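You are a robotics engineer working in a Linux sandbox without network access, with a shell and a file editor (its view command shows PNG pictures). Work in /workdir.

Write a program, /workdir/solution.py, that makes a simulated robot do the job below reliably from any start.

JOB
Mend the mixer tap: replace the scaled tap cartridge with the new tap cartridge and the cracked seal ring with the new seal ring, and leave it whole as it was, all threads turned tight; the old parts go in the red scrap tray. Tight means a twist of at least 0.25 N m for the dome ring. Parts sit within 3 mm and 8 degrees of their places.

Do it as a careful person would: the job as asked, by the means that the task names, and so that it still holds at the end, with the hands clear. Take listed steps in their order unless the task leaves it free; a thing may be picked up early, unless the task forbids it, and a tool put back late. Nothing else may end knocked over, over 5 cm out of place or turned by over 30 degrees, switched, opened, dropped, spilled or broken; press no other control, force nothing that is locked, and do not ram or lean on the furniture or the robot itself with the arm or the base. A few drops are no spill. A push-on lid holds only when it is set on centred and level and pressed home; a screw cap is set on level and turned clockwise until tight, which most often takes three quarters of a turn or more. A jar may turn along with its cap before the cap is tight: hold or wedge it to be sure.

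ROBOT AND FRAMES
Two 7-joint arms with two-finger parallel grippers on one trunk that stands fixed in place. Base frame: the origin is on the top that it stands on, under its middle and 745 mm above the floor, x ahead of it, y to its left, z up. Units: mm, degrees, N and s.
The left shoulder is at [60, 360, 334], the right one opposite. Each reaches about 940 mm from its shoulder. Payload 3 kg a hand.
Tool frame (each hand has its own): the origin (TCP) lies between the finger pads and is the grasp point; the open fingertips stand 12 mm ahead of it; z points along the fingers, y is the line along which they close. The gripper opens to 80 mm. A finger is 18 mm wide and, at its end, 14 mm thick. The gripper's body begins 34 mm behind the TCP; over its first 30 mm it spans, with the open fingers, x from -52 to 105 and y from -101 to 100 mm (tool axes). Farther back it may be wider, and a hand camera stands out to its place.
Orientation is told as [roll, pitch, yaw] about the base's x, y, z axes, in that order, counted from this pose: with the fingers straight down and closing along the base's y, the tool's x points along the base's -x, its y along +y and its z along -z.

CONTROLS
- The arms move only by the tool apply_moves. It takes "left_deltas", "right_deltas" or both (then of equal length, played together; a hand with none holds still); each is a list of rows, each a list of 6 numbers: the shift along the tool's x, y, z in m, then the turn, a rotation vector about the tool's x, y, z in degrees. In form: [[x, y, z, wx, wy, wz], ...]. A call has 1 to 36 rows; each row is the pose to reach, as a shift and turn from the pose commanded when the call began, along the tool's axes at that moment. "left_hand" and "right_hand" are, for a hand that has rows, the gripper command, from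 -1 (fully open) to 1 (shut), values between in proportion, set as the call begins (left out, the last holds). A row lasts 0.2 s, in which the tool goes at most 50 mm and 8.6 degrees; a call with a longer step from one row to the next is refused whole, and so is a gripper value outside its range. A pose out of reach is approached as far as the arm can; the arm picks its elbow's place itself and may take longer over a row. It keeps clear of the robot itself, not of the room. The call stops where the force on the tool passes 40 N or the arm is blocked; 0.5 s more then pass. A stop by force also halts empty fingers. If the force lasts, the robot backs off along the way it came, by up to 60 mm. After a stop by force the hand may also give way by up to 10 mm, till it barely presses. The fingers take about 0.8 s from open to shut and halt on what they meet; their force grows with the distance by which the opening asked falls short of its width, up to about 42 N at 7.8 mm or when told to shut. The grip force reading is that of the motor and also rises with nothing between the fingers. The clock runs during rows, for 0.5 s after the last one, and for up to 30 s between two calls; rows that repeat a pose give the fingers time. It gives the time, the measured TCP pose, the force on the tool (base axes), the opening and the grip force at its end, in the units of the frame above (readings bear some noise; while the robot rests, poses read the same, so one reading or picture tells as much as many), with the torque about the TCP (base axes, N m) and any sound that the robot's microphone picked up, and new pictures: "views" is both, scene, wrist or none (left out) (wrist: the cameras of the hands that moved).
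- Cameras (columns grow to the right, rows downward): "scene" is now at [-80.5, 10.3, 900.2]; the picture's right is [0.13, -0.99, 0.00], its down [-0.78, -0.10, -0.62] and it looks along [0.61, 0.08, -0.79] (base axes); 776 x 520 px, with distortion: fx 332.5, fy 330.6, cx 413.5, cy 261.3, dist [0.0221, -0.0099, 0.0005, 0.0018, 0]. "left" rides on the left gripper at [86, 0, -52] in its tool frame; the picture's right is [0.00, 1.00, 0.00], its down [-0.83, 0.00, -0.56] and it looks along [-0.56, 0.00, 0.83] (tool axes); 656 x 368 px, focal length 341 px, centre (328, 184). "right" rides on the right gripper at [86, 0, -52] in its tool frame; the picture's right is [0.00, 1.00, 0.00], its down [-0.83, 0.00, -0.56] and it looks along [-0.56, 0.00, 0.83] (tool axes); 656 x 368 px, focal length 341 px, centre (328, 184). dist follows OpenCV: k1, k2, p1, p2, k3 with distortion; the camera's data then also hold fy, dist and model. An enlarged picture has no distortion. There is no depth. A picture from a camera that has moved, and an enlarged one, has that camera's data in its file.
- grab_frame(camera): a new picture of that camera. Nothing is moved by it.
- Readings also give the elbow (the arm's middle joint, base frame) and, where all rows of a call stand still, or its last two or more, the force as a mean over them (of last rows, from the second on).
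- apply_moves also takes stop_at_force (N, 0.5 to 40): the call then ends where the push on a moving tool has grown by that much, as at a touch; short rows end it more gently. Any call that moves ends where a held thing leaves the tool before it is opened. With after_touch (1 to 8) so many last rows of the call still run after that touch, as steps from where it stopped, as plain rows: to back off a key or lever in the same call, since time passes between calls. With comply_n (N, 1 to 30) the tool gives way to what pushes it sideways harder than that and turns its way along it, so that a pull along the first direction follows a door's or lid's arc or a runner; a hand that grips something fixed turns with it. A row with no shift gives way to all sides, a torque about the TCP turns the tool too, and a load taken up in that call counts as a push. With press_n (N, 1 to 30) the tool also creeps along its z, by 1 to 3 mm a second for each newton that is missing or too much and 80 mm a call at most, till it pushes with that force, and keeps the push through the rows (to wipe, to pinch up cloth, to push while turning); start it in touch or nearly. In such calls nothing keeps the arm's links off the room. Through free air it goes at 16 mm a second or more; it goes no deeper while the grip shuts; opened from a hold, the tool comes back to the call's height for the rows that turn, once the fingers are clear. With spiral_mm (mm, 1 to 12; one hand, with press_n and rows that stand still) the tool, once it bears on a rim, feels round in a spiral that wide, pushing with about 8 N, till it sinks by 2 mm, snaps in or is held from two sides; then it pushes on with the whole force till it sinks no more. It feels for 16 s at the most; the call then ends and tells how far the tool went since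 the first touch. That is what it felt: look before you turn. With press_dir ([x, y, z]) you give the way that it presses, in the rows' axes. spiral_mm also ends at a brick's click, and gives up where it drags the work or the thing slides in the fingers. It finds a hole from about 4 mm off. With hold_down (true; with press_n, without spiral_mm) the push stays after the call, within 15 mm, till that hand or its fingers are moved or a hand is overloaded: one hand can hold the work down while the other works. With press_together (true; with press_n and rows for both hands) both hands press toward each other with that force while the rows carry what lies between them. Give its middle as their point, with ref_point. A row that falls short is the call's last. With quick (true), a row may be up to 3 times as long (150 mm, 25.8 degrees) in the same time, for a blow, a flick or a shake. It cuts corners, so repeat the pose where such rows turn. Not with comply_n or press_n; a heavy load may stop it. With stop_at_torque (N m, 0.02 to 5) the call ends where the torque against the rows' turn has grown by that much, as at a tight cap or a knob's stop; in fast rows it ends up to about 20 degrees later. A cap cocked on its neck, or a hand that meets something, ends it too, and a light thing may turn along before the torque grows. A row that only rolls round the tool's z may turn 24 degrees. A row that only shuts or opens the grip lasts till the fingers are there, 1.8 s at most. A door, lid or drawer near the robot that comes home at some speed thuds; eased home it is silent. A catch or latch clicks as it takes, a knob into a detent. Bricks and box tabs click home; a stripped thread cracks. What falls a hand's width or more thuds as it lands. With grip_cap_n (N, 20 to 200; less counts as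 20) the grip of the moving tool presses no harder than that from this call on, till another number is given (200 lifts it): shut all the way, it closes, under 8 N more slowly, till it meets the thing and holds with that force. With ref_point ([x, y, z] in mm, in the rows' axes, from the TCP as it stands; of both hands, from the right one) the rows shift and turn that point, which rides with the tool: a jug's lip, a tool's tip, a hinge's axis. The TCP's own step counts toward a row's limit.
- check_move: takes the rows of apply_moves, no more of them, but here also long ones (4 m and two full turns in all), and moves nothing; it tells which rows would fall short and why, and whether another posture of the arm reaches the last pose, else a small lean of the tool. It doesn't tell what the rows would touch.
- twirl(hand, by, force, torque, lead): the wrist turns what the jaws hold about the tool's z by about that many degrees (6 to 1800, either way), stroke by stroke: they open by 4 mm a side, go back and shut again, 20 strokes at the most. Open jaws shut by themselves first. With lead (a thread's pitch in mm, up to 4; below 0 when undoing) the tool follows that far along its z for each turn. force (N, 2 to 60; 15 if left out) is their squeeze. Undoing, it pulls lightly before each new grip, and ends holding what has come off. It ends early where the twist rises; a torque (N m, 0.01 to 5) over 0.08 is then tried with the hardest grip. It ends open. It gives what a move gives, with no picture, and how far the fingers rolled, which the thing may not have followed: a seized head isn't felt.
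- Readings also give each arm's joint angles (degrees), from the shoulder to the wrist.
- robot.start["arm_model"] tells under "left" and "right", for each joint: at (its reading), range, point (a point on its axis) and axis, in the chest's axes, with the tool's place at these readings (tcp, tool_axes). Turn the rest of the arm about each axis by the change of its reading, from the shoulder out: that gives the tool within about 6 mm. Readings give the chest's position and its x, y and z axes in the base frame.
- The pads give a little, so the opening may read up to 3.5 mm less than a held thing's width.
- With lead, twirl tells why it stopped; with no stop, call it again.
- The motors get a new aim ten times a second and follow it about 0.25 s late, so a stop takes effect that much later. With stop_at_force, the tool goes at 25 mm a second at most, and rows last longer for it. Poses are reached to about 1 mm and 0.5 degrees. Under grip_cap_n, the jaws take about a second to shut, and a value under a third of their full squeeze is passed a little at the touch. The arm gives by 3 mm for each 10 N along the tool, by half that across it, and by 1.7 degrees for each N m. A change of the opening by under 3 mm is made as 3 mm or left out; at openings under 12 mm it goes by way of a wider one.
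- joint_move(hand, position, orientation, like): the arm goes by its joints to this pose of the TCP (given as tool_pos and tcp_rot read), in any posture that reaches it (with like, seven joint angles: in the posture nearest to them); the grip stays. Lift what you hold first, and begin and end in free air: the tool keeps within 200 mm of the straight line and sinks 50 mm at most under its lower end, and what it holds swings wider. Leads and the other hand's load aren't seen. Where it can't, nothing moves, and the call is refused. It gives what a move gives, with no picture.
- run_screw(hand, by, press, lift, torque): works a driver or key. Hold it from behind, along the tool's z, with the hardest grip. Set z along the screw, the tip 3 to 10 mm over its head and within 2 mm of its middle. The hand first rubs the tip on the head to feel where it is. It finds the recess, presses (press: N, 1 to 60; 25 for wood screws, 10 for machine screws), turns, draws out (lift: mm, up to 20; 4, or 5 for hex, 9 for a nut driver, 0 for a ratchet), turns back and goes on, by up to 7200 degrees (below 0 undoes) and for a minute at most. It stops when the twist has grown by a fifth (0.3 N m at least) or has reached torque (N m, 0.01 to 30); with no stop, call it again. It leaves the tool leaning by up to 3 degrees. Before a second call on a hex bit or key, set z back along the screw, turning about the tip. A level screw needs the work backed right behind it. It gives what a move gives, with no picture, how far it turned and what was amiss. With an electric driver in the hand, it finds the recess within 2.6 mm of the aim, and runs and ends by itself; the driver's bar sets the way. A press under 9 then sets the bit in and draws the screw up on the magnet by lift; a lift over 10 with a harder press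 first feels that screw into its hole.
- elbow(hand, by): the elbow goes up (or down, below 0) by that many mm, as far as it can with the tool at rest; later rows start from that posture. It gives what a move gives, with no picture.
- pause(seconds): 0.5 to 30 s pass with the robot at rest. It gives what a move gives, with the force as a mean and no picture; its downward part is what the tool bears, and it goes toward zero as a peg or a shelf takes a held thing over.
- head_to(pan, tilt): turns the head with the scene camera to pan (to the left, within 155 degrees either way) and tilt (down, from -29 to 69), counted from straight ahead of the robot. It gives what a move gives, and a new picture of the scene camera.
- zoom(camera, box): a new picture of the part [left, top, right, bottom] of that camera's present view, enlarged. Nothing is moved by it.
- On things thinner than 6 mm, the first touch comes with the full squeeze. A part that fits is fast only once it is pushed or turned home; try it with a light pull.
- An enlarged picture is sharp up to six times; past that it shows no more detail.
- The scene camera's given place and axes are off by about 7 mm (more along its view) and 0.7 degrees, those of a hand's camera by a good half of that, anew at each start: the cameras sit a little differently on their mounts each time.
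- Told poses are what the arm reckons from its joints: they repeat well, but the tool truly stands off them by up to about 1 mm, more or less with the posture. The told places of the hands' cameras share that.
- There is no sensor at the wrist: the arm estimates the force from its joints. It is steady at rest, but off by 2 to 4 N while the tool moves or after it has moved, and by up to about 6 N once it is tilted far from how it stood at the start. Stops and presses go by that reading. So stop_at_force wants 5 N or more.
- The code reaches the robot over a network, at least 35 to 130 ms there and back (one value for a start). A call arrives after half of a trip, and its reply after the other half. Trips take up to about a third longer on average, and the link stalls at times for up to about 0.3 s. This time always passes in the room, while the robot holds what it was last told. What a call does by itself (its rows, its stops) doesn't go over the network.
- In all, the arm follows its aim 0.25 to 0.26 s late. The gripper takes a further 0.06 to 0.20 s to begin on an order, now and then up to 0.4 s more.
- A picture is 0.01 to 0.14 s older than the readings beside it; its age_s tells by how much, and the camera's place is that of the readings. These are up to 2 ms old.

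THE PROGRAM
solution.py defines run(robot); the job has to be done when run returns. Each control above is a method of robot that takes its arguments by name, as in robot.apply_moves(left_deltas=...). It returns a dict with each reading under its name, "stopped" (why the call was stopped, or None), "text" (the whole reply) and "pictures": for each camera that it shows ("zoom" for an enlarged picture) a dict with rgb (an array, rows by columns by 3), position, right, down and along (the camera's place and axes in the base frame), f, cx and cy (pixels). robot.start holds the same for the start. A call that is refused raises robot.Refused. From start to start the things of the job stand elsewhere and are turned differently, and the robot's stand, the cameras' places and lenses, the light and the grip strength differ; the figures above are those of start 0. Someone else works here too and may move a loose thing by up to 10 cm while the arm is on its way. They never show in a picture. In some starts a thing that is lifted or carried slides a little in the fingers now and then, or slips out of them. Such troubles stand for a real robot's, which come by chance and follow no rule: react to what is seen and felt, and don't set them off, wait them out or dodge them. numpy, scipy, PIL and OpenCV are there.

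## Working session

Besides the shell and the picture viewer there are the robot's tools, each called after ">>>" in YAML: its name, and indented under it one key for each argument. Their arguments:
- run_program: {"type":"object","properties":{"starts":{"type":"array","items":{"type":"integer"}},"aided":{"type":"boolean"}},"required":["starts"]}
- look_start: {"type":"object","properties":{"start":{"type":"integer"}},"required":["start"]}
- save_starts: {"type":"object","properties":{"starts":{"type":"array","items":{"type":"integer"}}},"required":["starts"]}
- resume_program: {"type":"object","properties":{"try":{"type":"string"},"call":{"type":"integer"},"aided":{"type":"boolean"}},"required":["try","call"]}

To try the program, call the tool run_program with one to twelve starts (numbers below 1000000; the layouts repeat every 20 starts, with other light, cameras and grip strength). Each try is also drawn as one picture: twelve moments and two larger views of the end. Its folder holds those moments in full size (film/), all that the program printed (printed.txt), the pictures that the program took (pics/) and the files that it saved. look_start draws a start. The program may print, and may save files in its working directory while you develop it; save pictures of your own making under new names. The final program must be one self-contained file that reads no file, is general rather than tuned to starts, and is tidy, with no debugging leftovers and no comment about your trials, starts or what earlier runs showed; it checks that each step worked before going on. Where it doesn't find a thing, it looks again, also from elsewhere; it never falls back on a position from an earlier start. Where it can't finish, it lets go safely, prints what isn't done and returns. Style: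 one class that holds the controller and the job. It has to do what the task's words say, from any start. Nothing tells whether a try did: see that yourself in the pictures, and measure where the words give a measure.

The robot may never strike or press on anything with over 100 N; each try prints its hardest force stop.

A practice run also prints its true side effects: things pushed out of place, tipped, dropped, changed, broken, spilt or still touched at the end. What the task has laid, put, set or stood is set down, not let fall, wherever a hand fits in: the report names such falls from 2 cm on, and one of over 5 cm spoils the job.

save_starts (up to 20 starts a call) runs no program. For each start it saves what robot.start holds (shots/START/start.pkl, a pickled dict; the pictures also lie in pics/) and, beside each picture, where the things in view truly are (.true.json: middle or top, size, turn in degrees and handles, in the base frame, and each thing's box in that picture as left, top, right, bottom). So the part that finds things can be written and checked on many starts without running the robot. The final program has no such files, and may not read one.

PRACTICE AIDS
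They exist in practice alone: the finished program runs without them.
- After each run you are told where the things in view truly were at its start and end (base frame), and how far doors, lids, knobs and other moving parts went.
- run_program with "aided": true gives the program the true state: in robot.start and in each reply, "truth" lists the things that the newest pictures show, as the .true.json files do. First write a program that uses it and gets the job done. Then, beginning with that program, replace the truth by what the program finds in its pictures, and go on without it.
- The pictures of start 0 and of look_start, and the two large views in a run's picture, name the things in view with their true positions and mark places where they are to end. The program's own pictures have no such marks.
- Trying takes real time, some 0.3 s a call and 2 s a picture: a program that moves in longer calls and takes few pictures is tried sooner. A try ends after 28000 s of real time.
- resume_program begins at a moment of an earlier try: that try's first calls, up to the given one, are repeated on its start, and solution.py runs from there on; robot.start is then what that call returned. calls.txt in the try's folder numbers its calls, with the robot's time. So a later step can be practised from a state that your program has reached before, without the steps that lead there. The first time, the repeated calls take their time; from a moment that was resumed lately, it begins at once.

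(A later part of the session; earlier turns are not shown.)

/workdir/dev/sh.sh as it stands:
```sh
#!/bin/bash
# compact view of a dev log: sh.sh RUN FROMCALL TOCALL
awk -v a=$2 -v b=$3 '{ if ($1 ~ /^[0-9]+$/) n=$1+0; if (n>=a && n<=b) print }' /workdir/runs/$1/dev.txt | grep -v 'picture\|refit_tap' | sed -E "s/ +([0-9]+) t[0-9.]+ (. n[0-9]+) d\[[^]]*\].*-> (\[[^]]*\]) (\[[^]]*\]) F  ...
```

>>> run_program:
  starts: [8,9,10,11,13,14,17,18,19,6]
  aided: true

```text
start 8: the program ran to its end; ended at 611 s after 349 calls; force stops 0; side effects: none; picture: runs/070_start8/film.png
truly, at the start (base frame, mm): tap cartridge middle [454.0, 134.0, 46.0], turned -77.0 degrees; seal ring middle [541.0, 202.0, 23.0], turned 45.0 degrees; dome ring middle [431.0, 21.0, 98.0], turned 45.0 degrees; tap lever middle [454.0, -2.0, 131.0], turned 45.0 degrees; red scrap tray top [580.0, 51.0, 16.0], turned 142.0 degrees; scrap tray middle [580.0, 51.0, 25.0], turned 142.0 degrees; tap body middle [450.0, 2.0, 54.0], turned 45.0 degrees; mixer tap leaflet middle [216.0, 206.0, 133.0], turned 31.0 degrees; mixer tap board middle [442.0, 11.0, 11.0], turned 45.0 degrees
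truly, at the end (base frame, mm): tap cartridge middle [433.0, 21.0, 98.0], turned 45.0 degrees; seal ring middle [432.0, 21.0, 99.0], turned 60.0 degrees; dome ring middle [432.0, 22.0, 98.0], turned 151.0 degrees; tap lever middle [455.0, -2.0, 131.0], turned 45.0 degrees; scaled tap cartridge middle [562.0, 63.0, 33.0], turned 49.0 degrees; cracked seal ring middle [565.0, 63.0, 34.0], turned 51.0 degrees; red scrap tray top [580.0, 51.0, 16.0], turned 141.0 degrees; blue pyjama top middle [350.0, 582.0, 39.0], its own corners (two of the hem, then the upper outer ends) [[538.0, 566.0, 2.0], [334.0, 769.0, 2.0], [316.0, 647.0, 47.0], [410.0, 546.0, 47.0]], the middle of its top edge [420.0, 654.0, 47.0], 43% lying open
Trouble in scrapping the old cartridge: the old cartridge slipped out of the fingers
The tap is mended.

start 9: the program ran to its end; ended at 623 s after 368 calls; force stops 0; side effects: none; picture: runs/070_start9/film.png
truly, at the start (base frame, mm): tap cartridge middle [428.0, 219.0, 46.0], turned 117.0 degrees; seal ring middle [506.0, 237.0, 23.0], turned 45.0 degrees; dome ring middle [396.0, 57.0, 98.0], turned 45.0 degrees; tap lever middle [419.0, 34.0, 131.0], turned 45.0 degrees; red scrap tray top [568.0, 125.0, 16.0], turned 45.0 degrees; scrap tray middle [568.0, 125.0, 25.0], turned 45.0 degrees; blue pyjama top middle [315.0, 618.0, 39.0], its own corners (two of the hem, then the upper outer ends) [[503.0, 601.0, 2.0], [298.0, 804.0, 2.0], [281.0, 682.0, 47.0], [375.0, 582.0, 47.0]], the middle of its top edge [385.0, 689.0, 47.0], 43% lying open; tap body middle [415.0, 38.0, 54.0], turned 45.0 degrees; mixer tap board middle [407.0, 46.0, 11.0], turned 45.0 degrees
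truly, at the end (base frame, mm): tap cartridge middle [400.0, 58.0, 98.0], turned 44.0 degrees; seal ring middle [500.0, 232.0, 22.0], turned 65.0 degrees; dome ring middle [341.0, -96.0, 24.0], turned -179.0 degrees; tap lever middle [250.0, -122.0, 24.0], turned -139.0 degrees; scaled tap cartridge middle [546.0, 97.0, 50.0], turned 43.0 degrees; cracked seal ring middle [602.0, 152.0, 19.0], turned 133.0 degrees; red scrap tray top [575.0, 126.0, 16.0], turned 43.0 degrees; blue pyjama top middle [315.0, 618.0, 39.0], its own corners (two of the hem, then the upper outer ends) [[503.0, 601.0, 2.0], [298.0, 804.0, 2.0], [281.0, 682.0, 47.0], [375.0, 582.0, 47.0]], the middle of its top edge [385.0, 689.0, 47.0], 43% lying open
Trouble in taking the lever off: the lever slipped out of the fingers
Trouble in taking the dome ring off: the dome ring slipped out of the fingers
Trouble in fitting the new seal ring: the new seal ring slipped out of the fingers
Trouble in fitting the new seal ring: the new seal ring doesn't come off
Trouble in fitting the new seal ring: the new seal ring doesn't come off
Trouble in fitting the new seal ring: the new seal ring doesn't come off
Trouble in fitting the new seal ring: the new seal ring doesn't come off
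Trouble in fitting the new seal ring: the new seal ring doesn't come off
Not done: fitting the new seal ring, fitting the dome ring, fitting the lever, checking the scrap tray

start 10: the program ran to its end; ended at 661 s after 416 calls; force stops 1, the hardest at 40 N; side effects: none; picture: runs/070_start10/film.png
truly, at the start (base frame, mm): tap cartridge middle [529.0, 267.0, 46.0], turned -34.0 degrees; seal ring middle [541.0, 202.0, 23.0], turned 45.0 degrees; dome ring middle [431.0, 21.0, 98.0], turned 45.0 degrees; tap lever middle [454.0, -2.0, 131.0], turned 45.0 degrees; red scrap tray top [585.0, 115.0, 16.0], turned -125.0 degrees; tap body middle [450.0, 2.0, 54.0], turned 45.0 degrees; mixer tap board middle [442.0, 11.0, 11.0], turned 45.0 degrees; scrap tray middle [585.0, 115.0, 25.0], turned -125.0 degrees; blue pyjama top middle [350.0, 582.0, 39.0], its own corners (two of the hem, then the upper outer ends) [[538.0, 566.0, 2.0], [334.0, 769.0, 2.0], [316.0, 647.0, 47.0], [410.0, 546.0, 47.0]], the middle of its top edge [420.0, 654.0, 47.0], 43% lying open
truly, at the end (base frame, mm): tap cartridge middle [432.0, 21.0, 98.0], turned 45.0 degrees; seal ring middle [431.0, 22.0, 99.0], turned -15.0 degrees; dome ring middle [431.0, 21.0, 98.0], turned -108.0 degrees; tap lever middle [452.0, -3.0, 131.0], turned 41.0 degrees; scaled tap cartridge middle [564.0, 82.0, 50.0], turned 40.0 degrees; cracked seal ring middle [608.0, 148.0, 19.0], turned 145.0 degrees; red scrap tray top [585.0, 115.0, 16.0], turned -125.0 degrees; blue pyjama top middle [350.0, 582.0, 39.0], its own corners (two of the hem, then the upper outer ends) [[538.0, 566.0, 2.0], [334.0, 769.0, 2.0], [316.0, 647.0, 47.0], [410.0, 546.0, 47.0]],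 the middle of its top edge [420.0, 654.0, 47.0], 43% lying open
Trouble in taking the lever off: the lever slipped out of the fingers
Trouble in fitting the new seal ring: the new seal ring slipped out of the fingers
Trouble in fitting the lever: the lever slipped out of the fingers
The tap is mended.

start 11: the program ran to its end; ended at 1029 s after 567 calls; force stops 0; side effects: none; picture: runs/070_start11/film.png
truly, at the start (base frame, mm): tap cartridge middle [638.0, 252.0, 16.0], turned 136.0 degrees; seal ring middle [541.0, 202.0, 23.0], turned 45.0 degrees; dome ring middle [431.0, 21.0, 98.0], turned 45.0 degrees; tap lever middle [454.0, -2.0, 131.0], turned 45.0 degrees; red scrap tray top [603.0, 90.0, 16.0], turned 45.0 degrees; tap body middle [450.0, 2.0, 54.0], turned 45.0 degrees; scrap tray middle [603.0, 90.0, 25.0], turned 45.0 degrees; mixer tap board middle [442.0, 11.0, 11.0], turned 45.0 degrees
truly, at the end (base frame, mm): tap cartridge middle [432.0, 20.0, 98.0], turned 45.0 degrees; seal ring middle [431.0, 22.0, 99.0], turned 103.0 degrees; dome ring middle [431.0, 21.0, 98.0], turned 173.0 degrees; tap lever middle [454.0, -2.0, 131.0], turned 45.0 degrees; scaled tap cartridge middle [577.0, 63.0, 50.0], turned 46.0 degrees; cracked seal ring middle [631.0, 118.0, 19.0], turned 135.0 degrees; red scrap tray top [603.0, 90.0, 16.0], turned 45.0 degrees; blue pyjama top middle [350.0, 582.0, 39.0], its own corners (two of the hem, then the upper outer ends) [[538.0, 566.0, 2.0], [334.0, 769.0, 2.0], [316.0, 647.0, 47.0], [410.0, 546.0, 47.0]], the middle of its top edge [420.0, 654.0, 47.0], 43% lying open
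Trouble in fitting the new cartridge: the new cartridge slipped out of the fingers
Trouble in fitting the new seal ring: the new seal ring doesn't come off
Trouble in fitting the new seal ring: the new seal ring slipped out of the fingers
Trouble in fitting the new seal ring: the new seal ring doesn't come off
Trouble in fitting the lever: the lever slipped out of the fingers
The tap is mended.

start 13: the program ran to its end; ended at 1356 s after 625 calls; force stops 0; side effects: none; picture: runs/070_start13/film.png
truly, at the start (base frame, mm): tap cartridge middle [422.0, 104.0, 46.0], turned -122.0 degrees; seal ring middle [506.0, 166.0, 23.0], turned 45.0 degrees; dome ring middle [396.0, -14.0, 98.0], turned 45.0 degrees; tap lever middle [419.0, -37.0, 131.0], turned 45.0 degrees; red scrap tray top [557.0, 55.0, 16.0], turned -154.0 degrees; scrap tray middle [557.0, 55.0, 25.0], turned -154.0 degrees; tap body middle [415.0, -33.0, 54.0], turned 45.0 degrees; mixer tap leaflet middle [217.0, 170.0, 133.0], turned 45.0 degrees; mixer tap board middle [407.0, -25.0, 11.0], turned 45.0 degrees; blue pyjama top middle [315.0, 547.0, 39.0], its own corners (two of the hem, then the upper outer ends) [[503.0, 531.0, 2.0], [298.0, 734.0, 2.0], [281.0, 611.0, 47.0], [375.0, 511.0, 47.0]], the middle of its top edge [385.0, 619.0, 47.0], 43% lying open
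truly, at the end (base frame, mm): tap cartridge middle [396.0, -16.0, 98.0], turned 45.0 degrees; seal ring middle [395.0, -15.0, 99.0], turned 149.0 degrees; dome ring middle [173.0, -67.0, 20.0], turned 152.0 degrees; tap lever middle [383.0, -203.0, 28.0], turned -1.0 degrees; scaled tap cartridge middle [523.0, 37.0, 50.0], turned 42.0 degrees; cracked seal ring middle [592.0, 72.0, 19.0], turned 103.0 degrees; red scrap tray top [557.0, 55.0, 16.0], turned -154.0 degrees; blue pyjama top middle [315.0, 547.0, 39.0], its own corners (two of the hem, then the upper outer ends) [[503.0, 531.0, 2.0], [298.0, 734.0, 2.0], [281.0, 611.0, 47.0], [375.0, 511.0, 47.0]], the middle of its top edge [385.0, 619.0, 47.0], 43% lying open
Trouble in scrapping the old cartridge: the old cartridge slipped out of the fingers
Trouble in fitting the new seal ring: the new seal ring slipped out of the fingers
Trouble in fitting the dome ring: the dome ring slipped out of the fingers
Trouble in fitting the dome ring: the dome ring has moved
Trouble in fitting the dome ring: the dome ring has moved
Trouble in fitting the dome ring: the dome ring has moved
Trouble in fitting the dome ring: the dome ring has moved
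Trouble in fitting the dome ring: the dome ring has moved
Not done: fitting the dome ring, fitting the lever, checking the scrap tray

start 14: the program ran to its end; ended at 907 s after 509 calls; force stops 0; side effects: none; picture: runs/070_start14/film.png
truly, at the start (base frame, mm): tap cartridge middle [472.0, 255.0, 46.0], turned 122.0 degrees; seal ring middle [541.0, 272.0, 23.0], turned 45.0 degrees; dome ring middle [431.0, 92.0, 98.0], turned 45.0 degrees; tap lever middle [454.0, 69.0, 131.0], turned 45.0 degrees; red scrap tray top [603.0, 161.0, 16.0], turned 45.0 degrees; tap body middle [450.0, 73.0, 54.0], turned 45.0 degrees; blue pyjama top middle [350.0, 653.0, 39.0], its own corners (two of the hem, then the upper outer ends) [[538.0, 637.0, 2.0], [334.0, 840.0, 2.0], [316.0, 718.0, 47.0], [410.0, 617.0, 47.0]], the middle of its top edge [420.0, 725.0, 47.0], 43% lying open; mixer tap leaflet middle [259.0, 243.0, 133.0], turned 44.0 degrees; mixer tap board middle [442.0, 81.0, 11.0], turned 45.0 degrees; scrap tray middle [603.0, 161.0, 25.0], turned 45.0 degrees
truly, at the end (base frame, mm): tap cartridge middle [433.0, 90.0, 98.0], turned 45.0 degrees; seal ring middle [433.0, 91.0, 99.0], turned -74.0 degrees; dome ring middle [432.0, 92.0, 98.0], turned -118.0 degrees; tap lever middle [454.0, 68.0, 131.0], turned 44.0 degrees; scaled tap cartridge middle [577.0, 132.0, 50.0], turned 45.0 degrees; cracked seal ring middle [631.0, 187.0, 19.0], turned 135.0 degrees; red scrap tray top [603.0, 160.0, 16.0], turned 45.0 degrees; blue pyjama top middle [350.0, 653.0, 39.0], its own corners (two of the hem, then the upper outer ends) [[538.0, 637.0, 2.0], [334.0, 840.0, 2.0], [316.0, 718.0, 47.0], [410.0, 617.0, 47.0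]], the middle of its top edge [420.0, 725.0, 47.0], 43% lying open
Trouble in scrapping the old cartridge: the old cartridge slipped out of the fingers
Trouble in fitting the new seal ring: the new seal ring slipped out of the fingers
Trouble in fitting the dome ring: the dome ring slipped out of the fingers
Trouble in fitting the lever: the lever slipped out of the fingers
Trouble in fitting the lever: it found no way there; nothing moved
The tap is mended.

start 17: the program ran to its end; ended at 616 s after 327 calls; force stops 1, the hardest at 40 N; side effects: none; picture: runs/070_start17/film.png
truly, at the start (base frame, mm): tap cartridge middle [429.0, 159.0, 46.0], turned -75.0 degrees; seal ring middle [541.0, 202.0, 23.0], turned 45.0 degrees; dome ring middle [431.0, 21.0, 98.0], turned 45.0 degrees; tap lever middle [454.0, -2.0, 131.0], turned 45.0 degrees; red scrap tray top [561.0, 68.0, 16.0], turned -48.0 degrees; tap body middle [450.0, 2.0, 54.0], turned 45.0 degrees; mixer tap leaflet middle [258.0, 199.0, 133.0], turned 41.0 degrees; scrap tray middle [561.0, 68.0, 25.0], turned -48.0 degrees; mixer tap board middle [442.0, 11.0, 11.0], turned 45.0 degrees
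truly, at the end (base frame, mm): tap cartridge middle [431.0, 20.0, 98.0], turned 45.0 degrees; seal ring middle [472.0, 2.0, 31.0], turned -116.0 degrees; dome ring middle [289.0, -8.0, 24.0], turned 106.0 degrees; tap lever middle [341.0, -124.0, 28.0], turned 15.0 degrees; scaled tap cartridge middle [535.0, 95.0, 50.0], turned 43.0 degrees; cracked seal ring middle [587.0, 38.0, 19.0], turned 13.0 degrees; red scrap tray top [561.0, 68.0, 16.0], turned -48.0 degrees; blue pyjama top middle [350.0, 582.0, 39.0], its own corners (two of the hem, then the upper outer ends) [[538.0, 566.0, 2.0], [334.0, 769.0, 2.0], [316.0, 647.0, 47.0], [410.0, 546.0, 47.0]], the middle of its top edge [420.0, 654.0, 47.0], 43% lying open
Trouble in scrapping the old cartridge: the old cartridge slipped out of the fingers
Trouble in fitting the new cartridge: the new cartridge isn't seated
Trouble in fitting the new seal ring: the new seal ring slipped out of the fingers
Trouble in fitting the new seal ring: there is no room for the hand at the new seal ring
Trouble in fitting the new seal ring: the arm was stopped on its way
Trouble in fitting the new seal ring: there is no room for the hand at the new seal ring
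Trouble in fitting the new seal ring: there is no room for the hand at the new seal ring
Trouble in fitting the new seal ring: the fingers missed the new seal ring
Not done: fitting the new seal ring, fitting the dome ring, fitting the lever, checking the scrap tray

start 18: the program ran to its end; ended at 516 s after 322 calls; force stops 0; side effects: none; picture: runs/070_start18/film.png
truly, at the start (base frame, mm): tap cartridge middle [431.0, 140.0, 46.0], turned 79.0 degrees; seal ring middle [541.0, 202.0, 23.0], turned 45.0 degrees; dome ring middle [431.0, 21.0, 98.0], turned 45.0 degrees; tap lever middle [454.0, -2.0, 131.0], turned 45.0 degrees; red scrap tray top [580.0, 65.0, 16.0], turned 151.0 degrees; scrap tray middle [580.0, 65.0, 25.0], turned 151.0 degrees; tap body middle [450.0, 2.0, 54.0], turned 45.0 degrees; mixer tap board middle [442.0, 11.0, 11.0], turned 45.0 degrees; mixer tap leaflet middle [231.0, 189.0, 133.0], turned 48.0 degrees
truly, at the end (base frame, mm): tap cartridge middle [433.0, 20.0, 98.0], turned 46.0 degrees; seal ring middle [432.0, 21.0, 99.0], turned 46.0 degrees; dome ring middle [431.0, 21.0, 98.0], turned 159.0 degrees; tap lever middle [454.0, -2.0, 131.0], turned 45.0 degrees; scaled tap cartridge middle [548.0, 83.0, 50.0], turned 46.0 degrees; cracked seal ring middle [615.0, 45.0, 19.0], turned 46.0 degrees; red scrap tray top [580.0, 65.0, 16.0], turned 151.0 degrees; blue pyjama top middle [350.0, 582.0, 39.0], its own corners (two of the hem, then the upper outer ends) [[538.0, 566.0, 2.0], [334.0, 769.0, 2.0], [316.0, 647.0, 47.0], [410.0, 546.0, 47.0]], the middle of its top edge [420.0, 654.0, 47.0], 43% lying open
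The tap is mended.

start 19: the program ran to its end; ended at 1692 s after 650 calls; force stops 0; side effects: mixer old cartridge on the floor; mixer old cartridge was dropped, not set down; picture: runs/070_start19/film.png
truly, at the start (base frame, mm): tap cartridge middle [502.0, 156.0, 46.0], turned 30.0 degrees; seal ring middle [541.0, 202.0, 23.0], turned 45.0 degrees; dome ring middle [431.0, 21.0, 98.0], turned 45.0 degrees; tap lever middle [454.0, -2.0, 131.0], turned 45.0 degrees; red scrap tray top [603.0, 90.0, 16.0], turned 45.0 degrees; scrap tray middle [603.0, 90.0, 25.0], turned 45.0 degrees; tap body middle [450.0, 2.0, 54.0], turned 45.0 degrees; mixer tap board middle [442.0, 11.0, 11.0], turned 45.0 degrees
truly, at the end (base frame, mm): tap cartridge middle [502.0, 156.0, 46.0], turned 30.0 degrees; seal ring middle [541.0, 202.0, 23.0], turned 45.0 degrees; dome ring middle [290.0, -8.0, 24.0], turned 105.0 degrees; tap lever middle [341.0, -123.0, 28.0], turned 15.0 degrees; scaled tap cartridge middle [302.0, -507.0, -729.0], turned 25.0 degrees; cracked seal ring middle [632.0, 118.0, 19.0], turned 104.0 degrees; red scrap tray top [604.0, 90.0, 16.0], turned 45.0 degrees; blue pyjama top middle [350.0, 582.0, 39.0], its own corners (two of the hem, then the upper outer ends) [[538.0, 566.0, 2.0], [334.0, 769.0, 2.0], [316.0, 647.0, 47.0], [410.0, 546.0, 47.0]], the middle of its top edge [420.0, 654.0, 47.0], 43% lying open
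Trouble in taking the lever off: the lever slipped out of the fingers
Trouble in scrapping the old cartridge: the old cartridge slipped out of the fingers
Trouble in scrapping the old seal ring: the old seal ring slipped out of the fingers
Trouble in scrapping the old seal ring: there is no room for the hand at the old seal ring
Trouble in scrapping the old seal ring: there is no room for the hand at the old seal ring
Trouble in scrapping the old cartridge: the old cartridge slipped out of the fingers
Trouble in scrapping the old cartridge: the old cartridge slipped out of the fingers
Trouble in finding the old cartridge: the old cartridge is not to be seen
Trouble in scrapping the old cartridge: the old cartridge slipped out of the fingers
Trouble in finding the old cartridge: the old cartridge is not to be seen
Trouble in finding the old cartridge: the old cartridge is not to be seen
Trouble in finding the old cartridge: the old cartridge is not to be seen
Trouble in finding the old cartridge: the old cartridge is not to be seen
Trouble in finding the old cartridge: the old cartridge is not to be seen
Not done: scrapping the old cartridge, fitting the new cartridge, fitting the new seal ring, fitting the dome ring, fitting the lever, checking the scrap tray

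start 6: the program ran to its end; ended at 835 s after 481 calls; force stops 1, the hardest at 40 N; side effects: none; picture: runs/070_start6/film.png
truly, at the start (base frame, mm): tap cartridge middle [382.0, 113.0, 46.0], turned -174.0 degrees; seal ring middle [541.0, 202.0, 23.0], turned 45.0 degrees; dome ring middle [431.0, 21.0, 98.0], turned 45.0 degrees; tap lever middle [454.0, -2.0, 131.0], turned 45.0 degrees; red scrap tray top [603.0, 90.0, 16.0], turned 45.0 degrees; mixer tap leaflet middle [232.0, 204.0, 133.0], turned 39.0 degrees; blue pyjama top middle [350.0, 582.0, 39.0], its own corners (two of the hem, then the upper outer ends) [[538.0, 566.0, 2.0], [334.0, 769.0, 2.0], [316.0, 647.0, 47.0], [410.0, 546.0, 47.0]], the middle of its top edge [420.0, 654.0, 47.0], 43% lying open; tap body middle [450.0, 2.0, 54.0], turned 45.0 degrees; scrap tray middle [603.0, 90.0, 25.0], turned 45.0 degrees; mixer tap board middle [442.0, 11.0, 11.0], turned 45.0 degrees
truly, at the end (base frame, mm): tap cartridge middle [433.0, 21.0, 98.0], turned 46.0 degrees; seal ring middle [432.0, 22.0, 99.0], turned 31.0 degrees; dome ring middle [432.0, 22.0, 98.0], turned -45.0 degrees; tap lever middle [455.0, -1.0, 131.0], turned 45.0 degrees; scaled tap cartridge middle [577.0, 64.0, 50.0], turned 44.0 degrees; cracked seal ring middle [631.0, 118.0, 19.0], turned 135.0 degrees; red scrap tray top [603.0, 91.0, 16.0], turned 45.0 degrees; blue pyjama top middle [350.0, 582.0, 39.0], its own corners (two of the hem, then the upper outer ends) [[538.0, 566.0, 2.0], [334.0, 769.0, 2.0], [316.0, 647.0, 47.0], [410.0, 546.0, 47.0]], the middle of its top edge [420.0, 654.0, 47.0], 43% lying open
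Trouble in taking the lever off: the lever slipped out of the fingers
Trouble in taking the dome ring off: the dome ring slipped out of the fingers
Trouble in fitting the new cartridge: the new cartridge slipped out of the fingers
Trouble in fitting the new seal ring: the new seal ring slipped out of the fingers
Trouble in fitting the dome ring: the dome ring slipped out of the fingers
The tap is mended.
```

```bash
cd /workdir && grep -n "come off\|DROP\|no way" runs/070_start{9,11,14}/dev.txt | grep -v 'refit\|fit_' | cut -c1-140; n=$(grep -B12 -m1 "doesn't come off" runs/070_start11/dev.txt | grep -oE '^ +[0-9]+' | head -1); dev/sh.sh 070_start11 $((n-3)) $((n+10)) 200;  n=$(grep -B12 -m1 "doesn't come off" runs/070_start9/dev.txt | grep -oE '^ +[0-9]+' | head -1); dev/sh.sh 070_start9 $((n-3)) $((n+10)) 200
```

```text
runs/070_start9/dev.txt:113:# DROP dome ring at [395.4, 56.5, 144.7]
runs/070_start9/dev.txt:317:# DROP new seal ring at [505.3, 235.8, 60.4]
runs/070_start9/dev.txt:360:  !! pick_up: the new seal ring doesn't come off
runs/070_start9/dev.txt:395:  !! pick_up: the new seal ring doesn't come off
runs/070_start9/dev.txt:430:  !! pick_up: the new seal ring doesn't come off
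runs/070_start9/dev.txt:498:  !! pick_up: the new seal ring doesn't come off
runs/070_start9/dev.txt:531:  !! pick_up: the new seal ring doesn't come off
runs/070_start11/dev.txt:248:# DROP new cartridge at [547.5, 176.6, 70.4]
runs/070_start11/dev.txt:410:  !! pick_up: the new seal ring doesn't come off
runs/070_start11/dev.txt:447:# DROP new seal ring at [529.7, 197.1, 84.5]
runs/070_start11/dev.txt:490:  !! pick_up: the new seal ring doesn't come off
runs/070_start11/dev.txt:664:# DROP lever at [390.1, -27.3, 142.2]
runs/070_start14/dev.txt:144:# DROP old cartridge at [472.6, 103.2, 117.4]
runs/070_start14/dev.txt:334:# DROP new seal ring at [460.2, 183.9, 148.5]
runs/070_start14/dev.txt:421:# DROP dome ring at [354.3, 75.9, 145.4]
runs/070_start14/dev.txt:577:# DROP lever at [375.4, 27.4, 140.3]
runs/070_start14/dev.txt:650:Refused: it found no way there; nothing moved
runs/070_start14/dev.txt:667:Refused: it found no way there; nothing moved
runs/070_start14/dev.txt:684:Refused: it found no way there; nothing moved
294 r n6 [532.7, 198.6, 100.7] [0.1, 0.2, 154.7] F[-3.1, 0.2, -1.0] w 79.6 J [16, 62, 49, 77, -48, 63, -83]   
296 r n12 [533.1, 199.3, 99.8] [0.1, -0.2, 64.5] F[-1.5, 0.7, -1.1] w 79.6 J [24, 56, 36, 78, -36, 57, 3]   
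  spot [0.0s] new seal ring: p [534.0, 199.2, 19.6] yaw -4.6 tilt 24.3 | err [0.8, 0.7, -0.7] true yaw 35.0 tilt 25 like [0.75, 0.73] tint 0.12
# pick_up new seal ring (call 297 t519.1)
  choose [0.1s] None
  choose [1.1s] ([531.1, 198.1, 23.4, 20.0, -0.0, 0.0], (18, 48))
298 r n1 [533.2, 199.1, 99.9] [0.1, -0.1, 64.7] F[-1.5, 0.5, -1.2] w 47.6 J [24, 56, 36, 78, -36, 57, 2]   
299 r n10 [531.5, 198.4, 62.9] [0.2, 0.0, 20.1] F[-1.7, -0.5, 0.7] w 47.6 J [29, 57, 28, 78, -30, 52, 45]   
  confirm [0.0s] new seal ring p [534.1, 199.0, 19.6] yaw -4.6 tilt 24.3 | err [0.9, 0.5, -0.7] true yaw 35.0 tilt 25 like 0.73
301 r n8 [531.3, 198.0, 24.6] [0.1, 0.0, 20.2] F[-0.4, 0.4, 4.3] w 47.6 J [30, 61, 27, 76, -31, 50, 45]   
302 r n1 [531.2, 198.2, 24.6] [-0.1, -0.1, 20.2] F[-1.4, -0.3, 3.8] w 36.8 J [30, 61, 27, 76, -31, 50, 45]   
303 r n8 [528.4, 196.7, 27.6] [-0.2, 0.8, 20.4] F[-0.9, 4.0, -15.4] w 30.0 J [30, 60, 27, 76, -30, 51, 44]   
  !! pick_up: the new seal ring doesn't come off
  !! fit_seal: the new seal ring doesn't come off
  !! refit: the new seal ring doesn't come off
# free_hand (call 303 t531.0)
304 r n2 [528.0, 196.6, 28.2] [-0.3, 0.7, 20.3] F[-6.6, -5.6, -7.5] w 29.6 J [29, 61, 28, 77, -32, 52, 45]   
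305 r n1 [528.0, 196.6, 28.2] [-0.3, 0.6, 20.3] F[-4.4, -2.5, -5.6] w 29.6 J [29, 61, 28, 77, -32, 51, 45]   
306 r n1 [527.9, 196.6, 28.2] [-0.3, 0.4, 20.3] F[-4.0, -4.0, -2.2] w 29.6 J [29, 60, 28, 77, -32, 51, 45]   
307 r n1 [528.0, 196.6, 28.2] [-0.3, 0.4, 20.3] F[0.2, 1.1, -2.8] w 47.6 J [29, 60, 28, 77, -32, 51, 45]   
240 r n6 [501.2, 228.0, 99.7] [0.3, 0.6, 68.1] F[-0.6, 2.1, 0.4] w 80.0 J [25, 59, 41, 76, -40, 61, 4]   
242 r n14 [501.9, 227.6, 99.3] [-0.1, 0.0, 158.2] F[0.3, -0.6, 0.6] w 80.0 J [18, 65, 53, 76, -53, 65, -82]   
  spot [0.0s] new seal ring: p [501.7, 229.4, 20.1] yaw -9.5 tilt 25.0 | err [0.2, -0.7, -0.2] true yaw 47.0 tilt 25 like [0.75, 0.8] tint 0.12
# pick_up new seal ring (call 243 t407.0)
  choose [0.1s] None
  choose [1.0s] ([502.2, 230.0, 24.0, 240.0, -0.0, 0.0], (19, 48))
244 r n1 [501.9, 227.7, 99.3] [-0.1, 0.0, 158.0] F[0.3, -0.5, 0.7] w 48.0 J [18, 65, 53, 76, -53, 65, -82]   
245 r n15 [502.2, 230.8, 63.7] [0.0, 0.1, -120.1] F[1.1, 0.6, 1.0] w 48.0 J [17, 72, 58, 73, -61, 66, -161]   
  confirm [0.0s] new seal ring p [501.6, 229.0, 20.1] yaw -9.5 tilt 25.0 | err [0.2, -1.1, -0.2] true yaw 47.0 tilt 25 like 0.55
247 r n8 [501.5, 229.8, 24.9] [0.1, 0.1, -120.1] F[0.0, 0.1, 2.8] w 48.0 J [18, 76, 56, 71, -64, 64, -161]   
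248 r n1 [501.9, 229.3, 24.9] [0.1, 0.0, -120.2] F[-0.3, -0.9, 3.6] w 36.8 J [18, 76, 56, 71, -64, 64, -161]   
249 r n8 [500.7, 229.2, 27.2] [0.1, -0.3, -120.2] F[3.3, 8.3, -19.1] w 31.5 J [18, 76, 56, 72, -63, 65, -161]   
  !! pick_up: the new seal ring doesn't come off
  !! fit_seal: the new seal ring doesn't come off
  !! refit: the new seal ring doesn't come off
# free_hand (call 249 t419.6)
250 r n2 [500.4, 229.2, 25.7] [0.0, -0.5, -120.2] F[-2.0, -1.7, -11.2] w 31.5 J [18, 76, 56, 71, -63, 65, -161]   
251 r n2 [500.4, 229.2, 25.7] [0.0, -0.5, -120.3] F[-4.0, -4.7, -5.1] w 31.5 J [18, 76, 56, 71, -63, 65, -161]   
252 r n1 [500.4, 229.2, 25.7] [0.0, -0.3, -120.3] F[-2.3, -4.2, -3.8] w 31.5 J [18, 76, 56, 71, -63, 64, -161]   
253 r n1 [500.5, 229.3, 25.8] [0.0, -0.3, -120.3] F[0.2, 0.0, 0.9] w 48.4 J [18, 76, 56, 71, -63, 64, -161]   
```

```bash
cd /workdir && grep -v '^    ' runs/070_start13/dev.txt | grep -v refit_tap | cut -c1-180 | awk '/DROP dome/{f=1} f' | head -40; echo ======; grep -v '^    ' runs/070_start19/dev.txt | grep -v refit_tap | cut -c1-180 | awk '/DROP old c/{f=1} f' | grep -v 'like $' | head -120
```

```text
# DROP dome ring at [332.6, -27.9, 144.8]
  !! fit_dome: the dome ring slipped out of the fingers
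  !! refit: the dome ring slipped out of the fingers
# free_hand (call 302 t485.6)
# recover dome ring (call 306 t494.0)
  spot [5.0s] dome ring: p [394.6, -14.4, 91.1] yaw 45.4 tilt 0.0 | err [221.6, 52.6, 83.1] true yaw 152.0 tilt 148 like [0.42, 0.36]
  spot [5.7s] dome ring: p [531.7, 17.6, 43.2] yaw 25.4 tilt 87.4 | err [364.0, 73.8, 23.7] true yaw 152.0 tilt 148 like [0.0, 0.54]
  spot [5.8s] dome ring: p [526.8, 145.4, 52.5] yaw -65.2 tilt 100.9 | err [343.4, 206.9, 30.2] true yaw 152.0 tilt 148 like [0.36, 0.46]
  spot [14.7s] dome ring: p [763.6, 74.5, 29.8] yaw -0.2 tilt 87.2 | err [590.8, 129.5, 10.4] true yaw 152.0 tilt 148 like [0.0, 0.0, 0.0, 0.54]
  calibrate [1.4s] p [394.9, -15.1, 0.0] yaw 45.6 tilt 0.0 | err [0.0, -0.8, -0.0] true yaw 45.0 tilt 0 like 0.50 mount [1.2, 0.9, -3.4]
  spot [3.0s] dome ring: p [605.5, -6.8, 25.8] yaw 45.5 tilt 96.5 | err [441.0, 51.9, 4.4] true yaw 152.0 tilt 148 like [0.0, 0.67]
  spot [6.2s] dome ring: p [604.3, -6.3, 33.9] yaw 43.8 tilt 96.1 | err [439.8, 52.3, 12.7] true yaw 152.0 tilt 148 like [0.65, 0.2]
  spot [14.0s] dome ring: p [395.2, -14.3, 91.0] yaw 46.6 tilt 0.0 | err [222.2, 52.7, 83.0] true yaw 152.0 tilt 148 like [0.38, 0.34, 0.32, 0.42]
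  spot [6.4s] dome ring: p [532.2, 17.6, 42.5] yaw 25.1 tilt 87.6 | err [364.4, 73.8, 23.0] true yaw 152.0 tilt 148 like [0.54, 0.0]
  spot [6.7s] dome ring: p [505.8, 148.2, 50.8] yaw 104.2 tilt 83.4 | err [344.5, 217.7, 32.2] true yaw 152.0 tilt 148 like [0.52, 0.11]
  spot [7.0s] dome ring: p [355.7, 131.3, 25.9] yaw -14.2 tilt 74.8 | err [179.3, 187.2, 9.0] true yaw 152.0 tilt 148 like [0.0, 0.8]
  spot [13.7s] dome ring: p [179.1, -66.6, 27.0] yaw -95.8 tilt 95.7 | err [-5.8, 1.2, 5.8] true yaw 152.0 tilt 148 like [0.38, 0.37, 0.0, 0.0]
  spot [4.0s] dome ring: None like 
  spot [13.9s] dome ring: p [567.8, -18.7, 48.6] yaw -131.0 tilt 112.5 | err [386.9, 56.1, 24.0] true yaw 152.0 tilt 148 like [0.0, 0.0, 0.65, 0.14]
  spot [7.4s] dome ring: p [531.3, 144.5, 39.5] yaw 100.8 tilt 67.0 | err [369.2, 213.0, 24.2] true yaw 152.0 tilt 148 like [0.51, 0.46]
  spot [5.5s] dome ring: p [717.5, 200.0, 23.6] yaw -117.9 tilt 90.8 | err [533.9, 272.6, 3.5] true yaw 152.0 tilt 148 like [0.0, 0.55]
  spot [5.8s] dome ring: None like 
# refit dome ring (call 408 t774.8)
# fit_dome (call 408 t774.8)
  spot [0.1s] new seal ring: p [394.7, -16.3, 95.9] yaw 105.9 tilt 0.0 | err [-0.3, -1.3, -0.1] true yaw 149.0 tilt 0 like [0.65, 0.55] tint 0.12
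  spot [4.2s] dome ring: p [604.7, -6.3, 35.7] yaw 44.0 tilt 95.6 | err [440.3, 52.3, 14.5] true yaw 152.0 tilt 148 like [0.21, 0.56]
# pick_up dome ring (call 417 t795.9)
  choose [0.0s] ([611.1, -12.6, 34.8, 135.5, -0.0, -25.6], (0, 62))
  !! confirm: the dome ring has moved
  !! pick_up: the dome ring has moved
  !! fit_dome: the dome ring has moved
  !! refit: the dome ring has moved
# free_hand (call 421 t804.8)
# refit dome ring (call 422 t807.1)
# fit_dome (call 422 t807.1)
  spot [0.1s] new seal ring: p [394.7, -16.2, 95.8] yaw 105.9 tilt 0.0 | err [-0.3, -1.2, -0.2] true yaw 149.0 tilt 0 like [0.56, 0.65] tint 0.12
  spot [4.8s] dome ring: p [470.2, -66.8, 35.6] yaw 169.7 tilt 89.7 | err [299.4, 12.0, 15.7] true yaw 152.0 tilt 148 like [0.0, 0.49]
  spot [6.2s] dome ring: p [394.5, -13.4, 86.3] yaw 45.3 tilt 0.0 | err [221.5, 53.6, 78.3] true yaw 152.0 tilt 148 like [0.57, 0.28]
  spot [2.9s] dome ring: p [533.4, 16.8, 42.3] yaw 20.6 tilt 87.6 | err [364.6, 72.6, 22.8] true yaw 152.0 tilt 148 like [0.55, 0.0]
  spot [13.5s] dome ring: p [386.4, -12.5, 121.2] yaw -141.7 tilt 143.4 | err [218.5, 49.5, 91.5] true yaw 152.0 tilt 148 like [0.12, 0.68, 0.0, 0.0]
======
# DROP old cartridge at [433.4, 20.5, 116.3]
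  !! put_down: the old cartridge slipped out of the fingers
  !! scrap: the old cartridge slipped out of the fingers
# free_hand (call 134 t220.6)
# recover old cartridge (call 138 t228.8)
  spot [7.2s] old cartridge: p [433.3, 19.7, 85.9] yaw 44.4 tilt 10.2 | err [1.1, -1.2, -0.5] true yaw 43.0 tilt 11 like [0.5, 0.45] tint -0.07
  spot [8.1s] old cartridge: p [434.0, 19.8, 86.1] yaw 44.9 tilt 10.7 | err [1.4, -1.0, -0.4] true yaw 43.0 tilt 11 like [0.38, 0.46] tint -0.07
  spot [20.6s] old cartridge: p [433.8, 20.0, 86.1] yaw 45.4 tilt 10.9 | err [1.2, -1.0, -0.5] true yaw 43.0 tilt 11 like [0.43, 0.43, 0.45, 0.48] tint -0.07
  spot [7.0s] old cartridge: p [433.8, 20.4, 85.8] yaw 44.5 tilt 10.6 | err [1.3, -0.6, -0.7] true yaw 43.0 tilt 11 like [0.45, 0.46] tint -0.07
  spot [19.3s] old cartridge: p [431.9, 18.0, 67.9] yaw 51.9 tilt 12.1 | err [11.2, 3.7, -18.9] true yaw 43.0 tilt 11 like [0.28, 0.25, 0.48, 0.44] tint -0.13
  spot [8.4s] old cartridge: p [434.0, 20.0, 86.0] yaw 45.4 tilt 10.8 | err [1.3, -0.8, -0.5] true yaw 43.0 tilt 11 like [0.41, 0.41] tint -0.07
  spot [14.5s] old cartridge: p [529.7, 193.5, 24.9] yaw 133.4 tilt 44.0 | err [87.7, 158.8, -69.6] true yaw 43.0 tilt 11 like [0.0, 0.33, 0.47, 0.29] tint -0.08
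# recover old seal ring (call 191 t411.6)
  spot [0.0s] old seal ring: p [428.3, 17.8, 117.4] yaw 44.5 tilt 10.6 | err [1.8, -0.4, 0.4] true yaw 43.0 tilt 11 like [0.53, 0.53] tint -0.07
# scrap old cartridge (call 195 t426.4)
  spot [0.1s] scrap tray: p [605.1, 89.1, 12.8] yaw 45.2 tilt 0.0 | err [2.1, -0.9, 0.3] true yaw 45.0 tilt 0 like [0.87, 0.85]
  spot [0.1s] old cartridge: p [433.0, 21.1, 86.1] yaw 44.0 tilt 10.4 | err [1.0, -0.5, -0.4] true yaw 43.0 tilt 11 like [0.52, 0.49] tint -0.12
# pick_up old cartridge (call 203 t436.6)
  choose [0.0s] ([423.5, 14.6, 148.6, 223.8, 1.7, 10.3], (0, 21))
  confirm [0.0s] old cartridge p [433.1, 20.8, 86.1] yaw 44.0 tilt 10.4 | err [1.0, -0.8, -0.4] true yaw 43.0 tilt 11 like 0.61
# put_down scrap tray (call 210 t449.4)
  choose [0.0s] ([577.5, 61.4, 80.4, 225.2, 0.0, 0.0], None)
  confirm [0.0s] scrap tray p [604.9, 89.2, 12.8] yaw 45.1 tilt 0.0 | err [1.9, -0.8, 0.3] true yaw 45.0 tilt 0 like 0.83
  check_grip [0.3s] old cartridge: True diff [-0.2, 0.1, 0.0] rot [0.2, -0.1, 0.1] like 0.37 p [578.3, 61.4, 46.2] yaw 45.2 tilt 0.1 | err [1.3, -0.7, 0.3] true yaw 44.0 tilt 1
  spot [7.7s] old cartridge: p [578.2, 62.1, 16.8] yaw 44.2 tilt 0.0 | err [2.2, -0.0, 0.8] true yaw 44.0 tilt 0 like [0.51, 0.47] tint -0.10
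# recover old seal ring (call 221 t465.2)
  spot [0.0s] old seal ring: p [577.9, 61.6, 48.6] yaw 44.1 tilt 0.0 | err [1.9, -0.4, 0.6] true yaw 45.0 tilt 0 like [0.6, 0.65] tint -0.09
# scrap old seal ring (call 225 t477.3)
  spot [0.1s] scrap tray: p [605.0, 89.2, 12.8] yaw 45.2 tilt 0.0 | err [2.0, -0.8, 0.3] true yaw 45.0 tilt 0 like [0.84, 0.86]
  spot [0.1s] old seal ring: p [578.1, 61.4, 48.7] yaw 44.2 tilt 0.0 | err [2.1, -0.6, 0.7] true yaw 45.0 tilt 0 like [0.65, 0.66] tint -0.09
# pick_up old seal ring (call 233 t485.9)
  choose [0.1s] ([578.1, 61.4, 56.7, 119.2, 0.0, 0.0], (0, 50))
  confirm [0.0s] old seal ring p [578.1, 61.6, 48.7] yaw 44.2 tilt 0.0 | err [2.1, -0.4, 0.7] true yaw 45.0 tilt 0 like 0.66
# strip (call 239 t494.3)
# put_down scrap tray (call 240 t498.3)
  choose [0.2s] ([632.2, 116.7, 30.3, 225.2, 0.0, 0.0], None)
# DROP old seal ring at [603.2, 87.8, 101.7]
  !! put_down: the old seal ring slipped out of the fingers
  !! scrap: the old seal ring slipped out of the fingers
# free_hand (call 242 t502.2)
# recover old cartridge (call 246 t511.7)
  spot [0.1s] old cartridge: p [578.1, 61.4, 15.7] yaw 44.9 tilt 0.0 | err [1.2, -1.7, -0.3] true yaw 44.0 tilt 0 like [0.59, 0.63] tint -0.15
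# recover old seal ring (call 251 t520.4)
  spot [1.4s] old seal ring: p [605.8, 89.6, 16.3] yaw -0.0 tilt 0.0 | err [1.8, -1.4, 0.3] true yaw 98.0 tilt 0 like [0.71, 0.73] tint -0.09
  spot [0.1s] old seal ring: p [605.7, 89.5, 16.1] yaw -0.0 tilt 0.0 | err [1.7, -1.5, 0.1] true yaw 98.0 tilt 0 like [0.57, 0.68] tint -0.10
# scrap old seal ring (call 259 t530.9)
  spot [0.1s] scrap tray: p [604.7, 88.5, 12.0] yaw 45.1 tilt 0.0 | err [1.7, -1.5, -0.5] true yaw 45.0 tilt 0 like [0.82, 0.87]
  spot [0.1s] old seal ring: p [605.6, 89.7, 16.1] yaw -0.1 tilt 0.0 | err [1.6, -1.3, 0.1] true yaw 98.0 tilt 0 like [0.67, 0.73] tint -0.09
# pick_up old seal ring (call 267 t539.9)
  choose [0.2s] None
  choose [11.0s] None
  !! pick_up: there is no room for the hand at the old seal ring
  !! scrap: there is no room for the hand at the old seal ring
# free_hand (call 267 t539.9)
# scrap old seal ring (call 268 t554.0)
  spot [0.1s] scrap tray: p [604.6, 88.6, 12.0] yaw 45.2 tilt 0.0 | err [1.6, -1.4, -0.5] true yaw 45.0 tilt 0 like [0.84, 0.87]
  calibrate [1.4s] p [432.4, 20.6, 0.0] yaw 45.5 tilt 0.0 | err [1.5, -0.1, -0.0] true yaw 45.0 tilt 0 like 0.19 mount [2.2, 3.4, 2.0]
  spot [0.1s] old seal ring: p [603.3, 90.2, 16.4] yaw -0.1 tilt 0.0 | err [-0.7, -0.8, 0.4] true yaw 98.0 tilt 0 like [0.53, 0.72] tint -0.08
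# pick_up old seal ring (call 293 t595.3)
  choose [0.2s] None
  choose [11.7s] None
  !! pick_up: there is no room for the hand at the old seal ring
  !! scrap: there is no room for the hand at the old seal ring
# free_hand (call 293 t595.3)
# make_room old seal ring (call 294 t610.1)
  spot [0.1s] old cartridge: p [578.0, 61.5, 15.8] yaw 44.8 tilt 0.0 | err [1.1, -1.5, -0.2] true yaw 44.0 tilt 0 like [0.6, 0.63] tint -0.16
# pick_up old cartridge (call 299 t622.4)
  choose [0.0s] ([578.0, 61.5, 79.3, 134.8, 0.0, 0.0], (0, 21))
  confirm [0.1s] old cartridge p [578.0, 61.5, 15.8] yaw 44.8 tilt 0.0 | err [1.1, -1.5, -0.2] true yaw 44.0 tilt 0 like 0.63
# put_down (call 306 t631.8)
  choose [0.0s] ([440.3, -114.1, 75.2, 135.0, 0.0, 0.0], None)
  check_grip [0.3s] old cartridge: True diff [0.7, -0.1, 3.7] rot [-1.1, -0.4, -0.1] like 0.59 p [440.9, -113.8, 38.4] yaw 45.0 tilt 1.2 | err [1.6, -1.6, 1.4] true yaw 45.0 tilt 0
  spot [0.1s] old cartridge: p [439.4, -113.0, 11.7] yaw 45.3 tilt 0.0 | err [1.5, -1.1, -0.3] true yaw 45.0 tilt 0 like [0.54, 0.56] tint -0.13
# scrap old seal ring (call 316 t646.4)
  spot [0.1s] scrap tray: p [604.6, 88.5, 11.9] yaw 45.1 tilt 0.0 | err [1.6, -1.5, -0.6] true yaw 45.0 tilt 0 like [0.86, 0.84]
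  spot [0.8s] old seal ring: p [629.1, 107.7, 16.4] yaw -0.1 tilt 0.0 | err [1.1, -1.3, 0.4] true yaw 101.0 tilt 0 like [0.69, 0.75] tint -0.10
  spot [0.1s] old seal ring: p [629.2, 107.9, 16.4] yaw -0.1 tilt 0.0 | err [1.2, -1.1, 0.4] true yaw 101.0 tilt 0 like [0.74, 0.72] tint -0.10
# pick_up old seal ring (call 328 t661.6)
  choose [0.2s] ([629.2, 107.9, 28.1, 44.9, 0.0, 0.0], (150, 50))
  confirm [0.0s] old seal ring p [629.1, 107.7, 16.4] yaw -0.1 tilt 0.0 | err [1.1, -1.3, 0.4] true yaw 101.0 tilt 0 like 0.64
# put_down scrap tray (call 335 t674.2)
  choose [0.2s] ([632.1, 116.2, 29.4, 45.1, 0.0, 0.0], None)
  confirm [0.0s] scrap tray p [604.9, 88.4, 11.9] yaw 45.1 tilt 0.0 | err [1.9, -1.6, -0.6] true yaw 45.0 tilt 0 like 0.85
  spot [0.1s] old seal ring: p [632.9, 116.1, 16.5] yaw 0.3 tilt 0.0 | err [1.9, -1.9, 0.5] true yaw 104.0 tilt 0 like [0.75, 0.74] tint -0.10
# scrap old cartridge (call 345 t688.6)
  spot [0.1s] scrap tray: p [604.6, 88.5, 11.8] yaw 45.2 tilt 0.0 | err [1.6, -1.5, -0.7] true yaw 45.0 tilt 0 like [0.84, 0.87]
  spot [0.1s] old cartridge: p [439.4, -113.0, 12.0] yaw 45.6 tilt 0.0 | err [1.4, -1.1, 0.0] true yaw 45.0 tilt 0 like [0.63, 0.57] tint -0.13
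# pick_up old cartridge (call 353 t698.9)
  choose [0.0s] ([439.4, -113.0, 75.5, 135.6, 0.0, 0.0], (0, 21))
  confirm [0.1s] old cartridge p [439.5, -112.9, 12.0] yaw 45.6 tilt 0.0 | err [1.6, -1.0, 0.0] true yaw 45.0 tilt 0 like 0.54
# put_down scrap tray (call 360 t707.5)
  choose [0.0s] ([577.1, 60.9, 79.2, 135.2, 0.0, 0.0], None)
# DROP old cartridge at [438.9, -112.6, 86.7]
  !! put_down: the old cartridge slipped out of the fingers
  !! scrap: the old cartridge slipped out of the fingers
# free_hand (call 362 t710.4)
# recover old cartridge (call 364 t712.4)
  spot [7.0s] old cartridge: p [431.6, -118.9, 28.8] yaw 137.2 tilt 89.1 | err [-0.5, 0.2, 1.9] true yaw -43.0 tilt 90 like [0.56, 0.0] tint -0.15
  spot [11.9s] old cartridge: p [432.4, -118.7, 29.6] yaw 137.0 tilt 89.5 | err [0.2, 0.5, 2.4] true yaw -43.0 tilt 90 like [0.54, 0.49] tint -0.14
# scrap old cartridge (call 373 t729.9)
  spot [0.1s] scrap tray: p [604.7, 88.6, 12.0] yaw 45.2 tilt 0.0 | err [1.7, -1.4, -0.5] true yaw 45.0 tilt 0 like [0.84, 0.86]
  spot [0.1s] old cartridge: p [432.1, -118.5, 29.5] yaw 137.1 tilt 89.8 | err [-0.1, 0.7, 2.1] true yaw -43.0 tilt 90 like [0.49, 0.58] tint -0.14
# pick_up old cartridge (call 381 t753.0)
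  choose [0.0s] None
  choose [0.0s] ([421.4, -130.0, 28.7, 200.0, -0.0, -0.0], (7, 55))
  confirm [0.1s] old cartridge p [432.1, -118.5, 29.5] yaw 137.1 tilt 89.8 | err [0.0, 0.6, 2.1] true yaw -43.0 tilt 90 like 0.40
# put_down scrap tray (call 388 t765.8)
  choose [0.3s] ([576.8, 60.2, 32.4, 45.2, -0.1, 0.0], None)
  !! put_down: the old cartridge slipped out of the fingers
  !! scrap: the old cartridge slipped out of the fingers
# free_hand (call 389 t770.6)
# recover old cartridge (call 391 t774.0)
  spot [19.4s] old cartridge: p [432.0, 20.5, 73.7] yaw 45.7 tilt 0.0 | err [-88.9, 20.4, 78.7] true yaw 143.0 tilt 90 like [0.32, 0.38, 0.37, 0.4] tint -0.13
  spot [19.6s] old cartridge: p [508.5, -27.1, 24.9] yaw -6.6 tilt 50.6 | err [-3.2, -2.9, 18.6] true yaw 143.0 tilt 90 like [0.38, 0.0, 0.0, 0.4] tint -0.12
  spot [20.6s] old cartridge: p [533.0, 195.2, 29.7] yaw 148.3 tilt 58.2 | err [-3.4, 172.1, 19.9] true yaw 143.0 tilt 90 like [0.26, 0.44, 0.36, 0.0] tint -0.04
  !! recover: the old cartridge is not to be seen
# free_hand (call 440 t960.2)
# recover old cartridge (call 441 t973.6)
  spot [20.3s] old cartridge: p [431.7, 20.3, 73.9] yaw 46.0 tilt 0.0 | err [-89.2, 20.2, 78.9] true yaw 143.0 tilt 90 like [0.37, 0.33, 0.37, 0.42] tint -0.13
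  spot [17.3s] old cartridge: p [506.7, -26.4, 30.5] yaw -32.8 tilt 77.3 | err [3.9, 1.3, 10.5] true yaw 143.0 tilt 90 like [0.37, 0.0, 0.0, 0.46] tint -0.13
```

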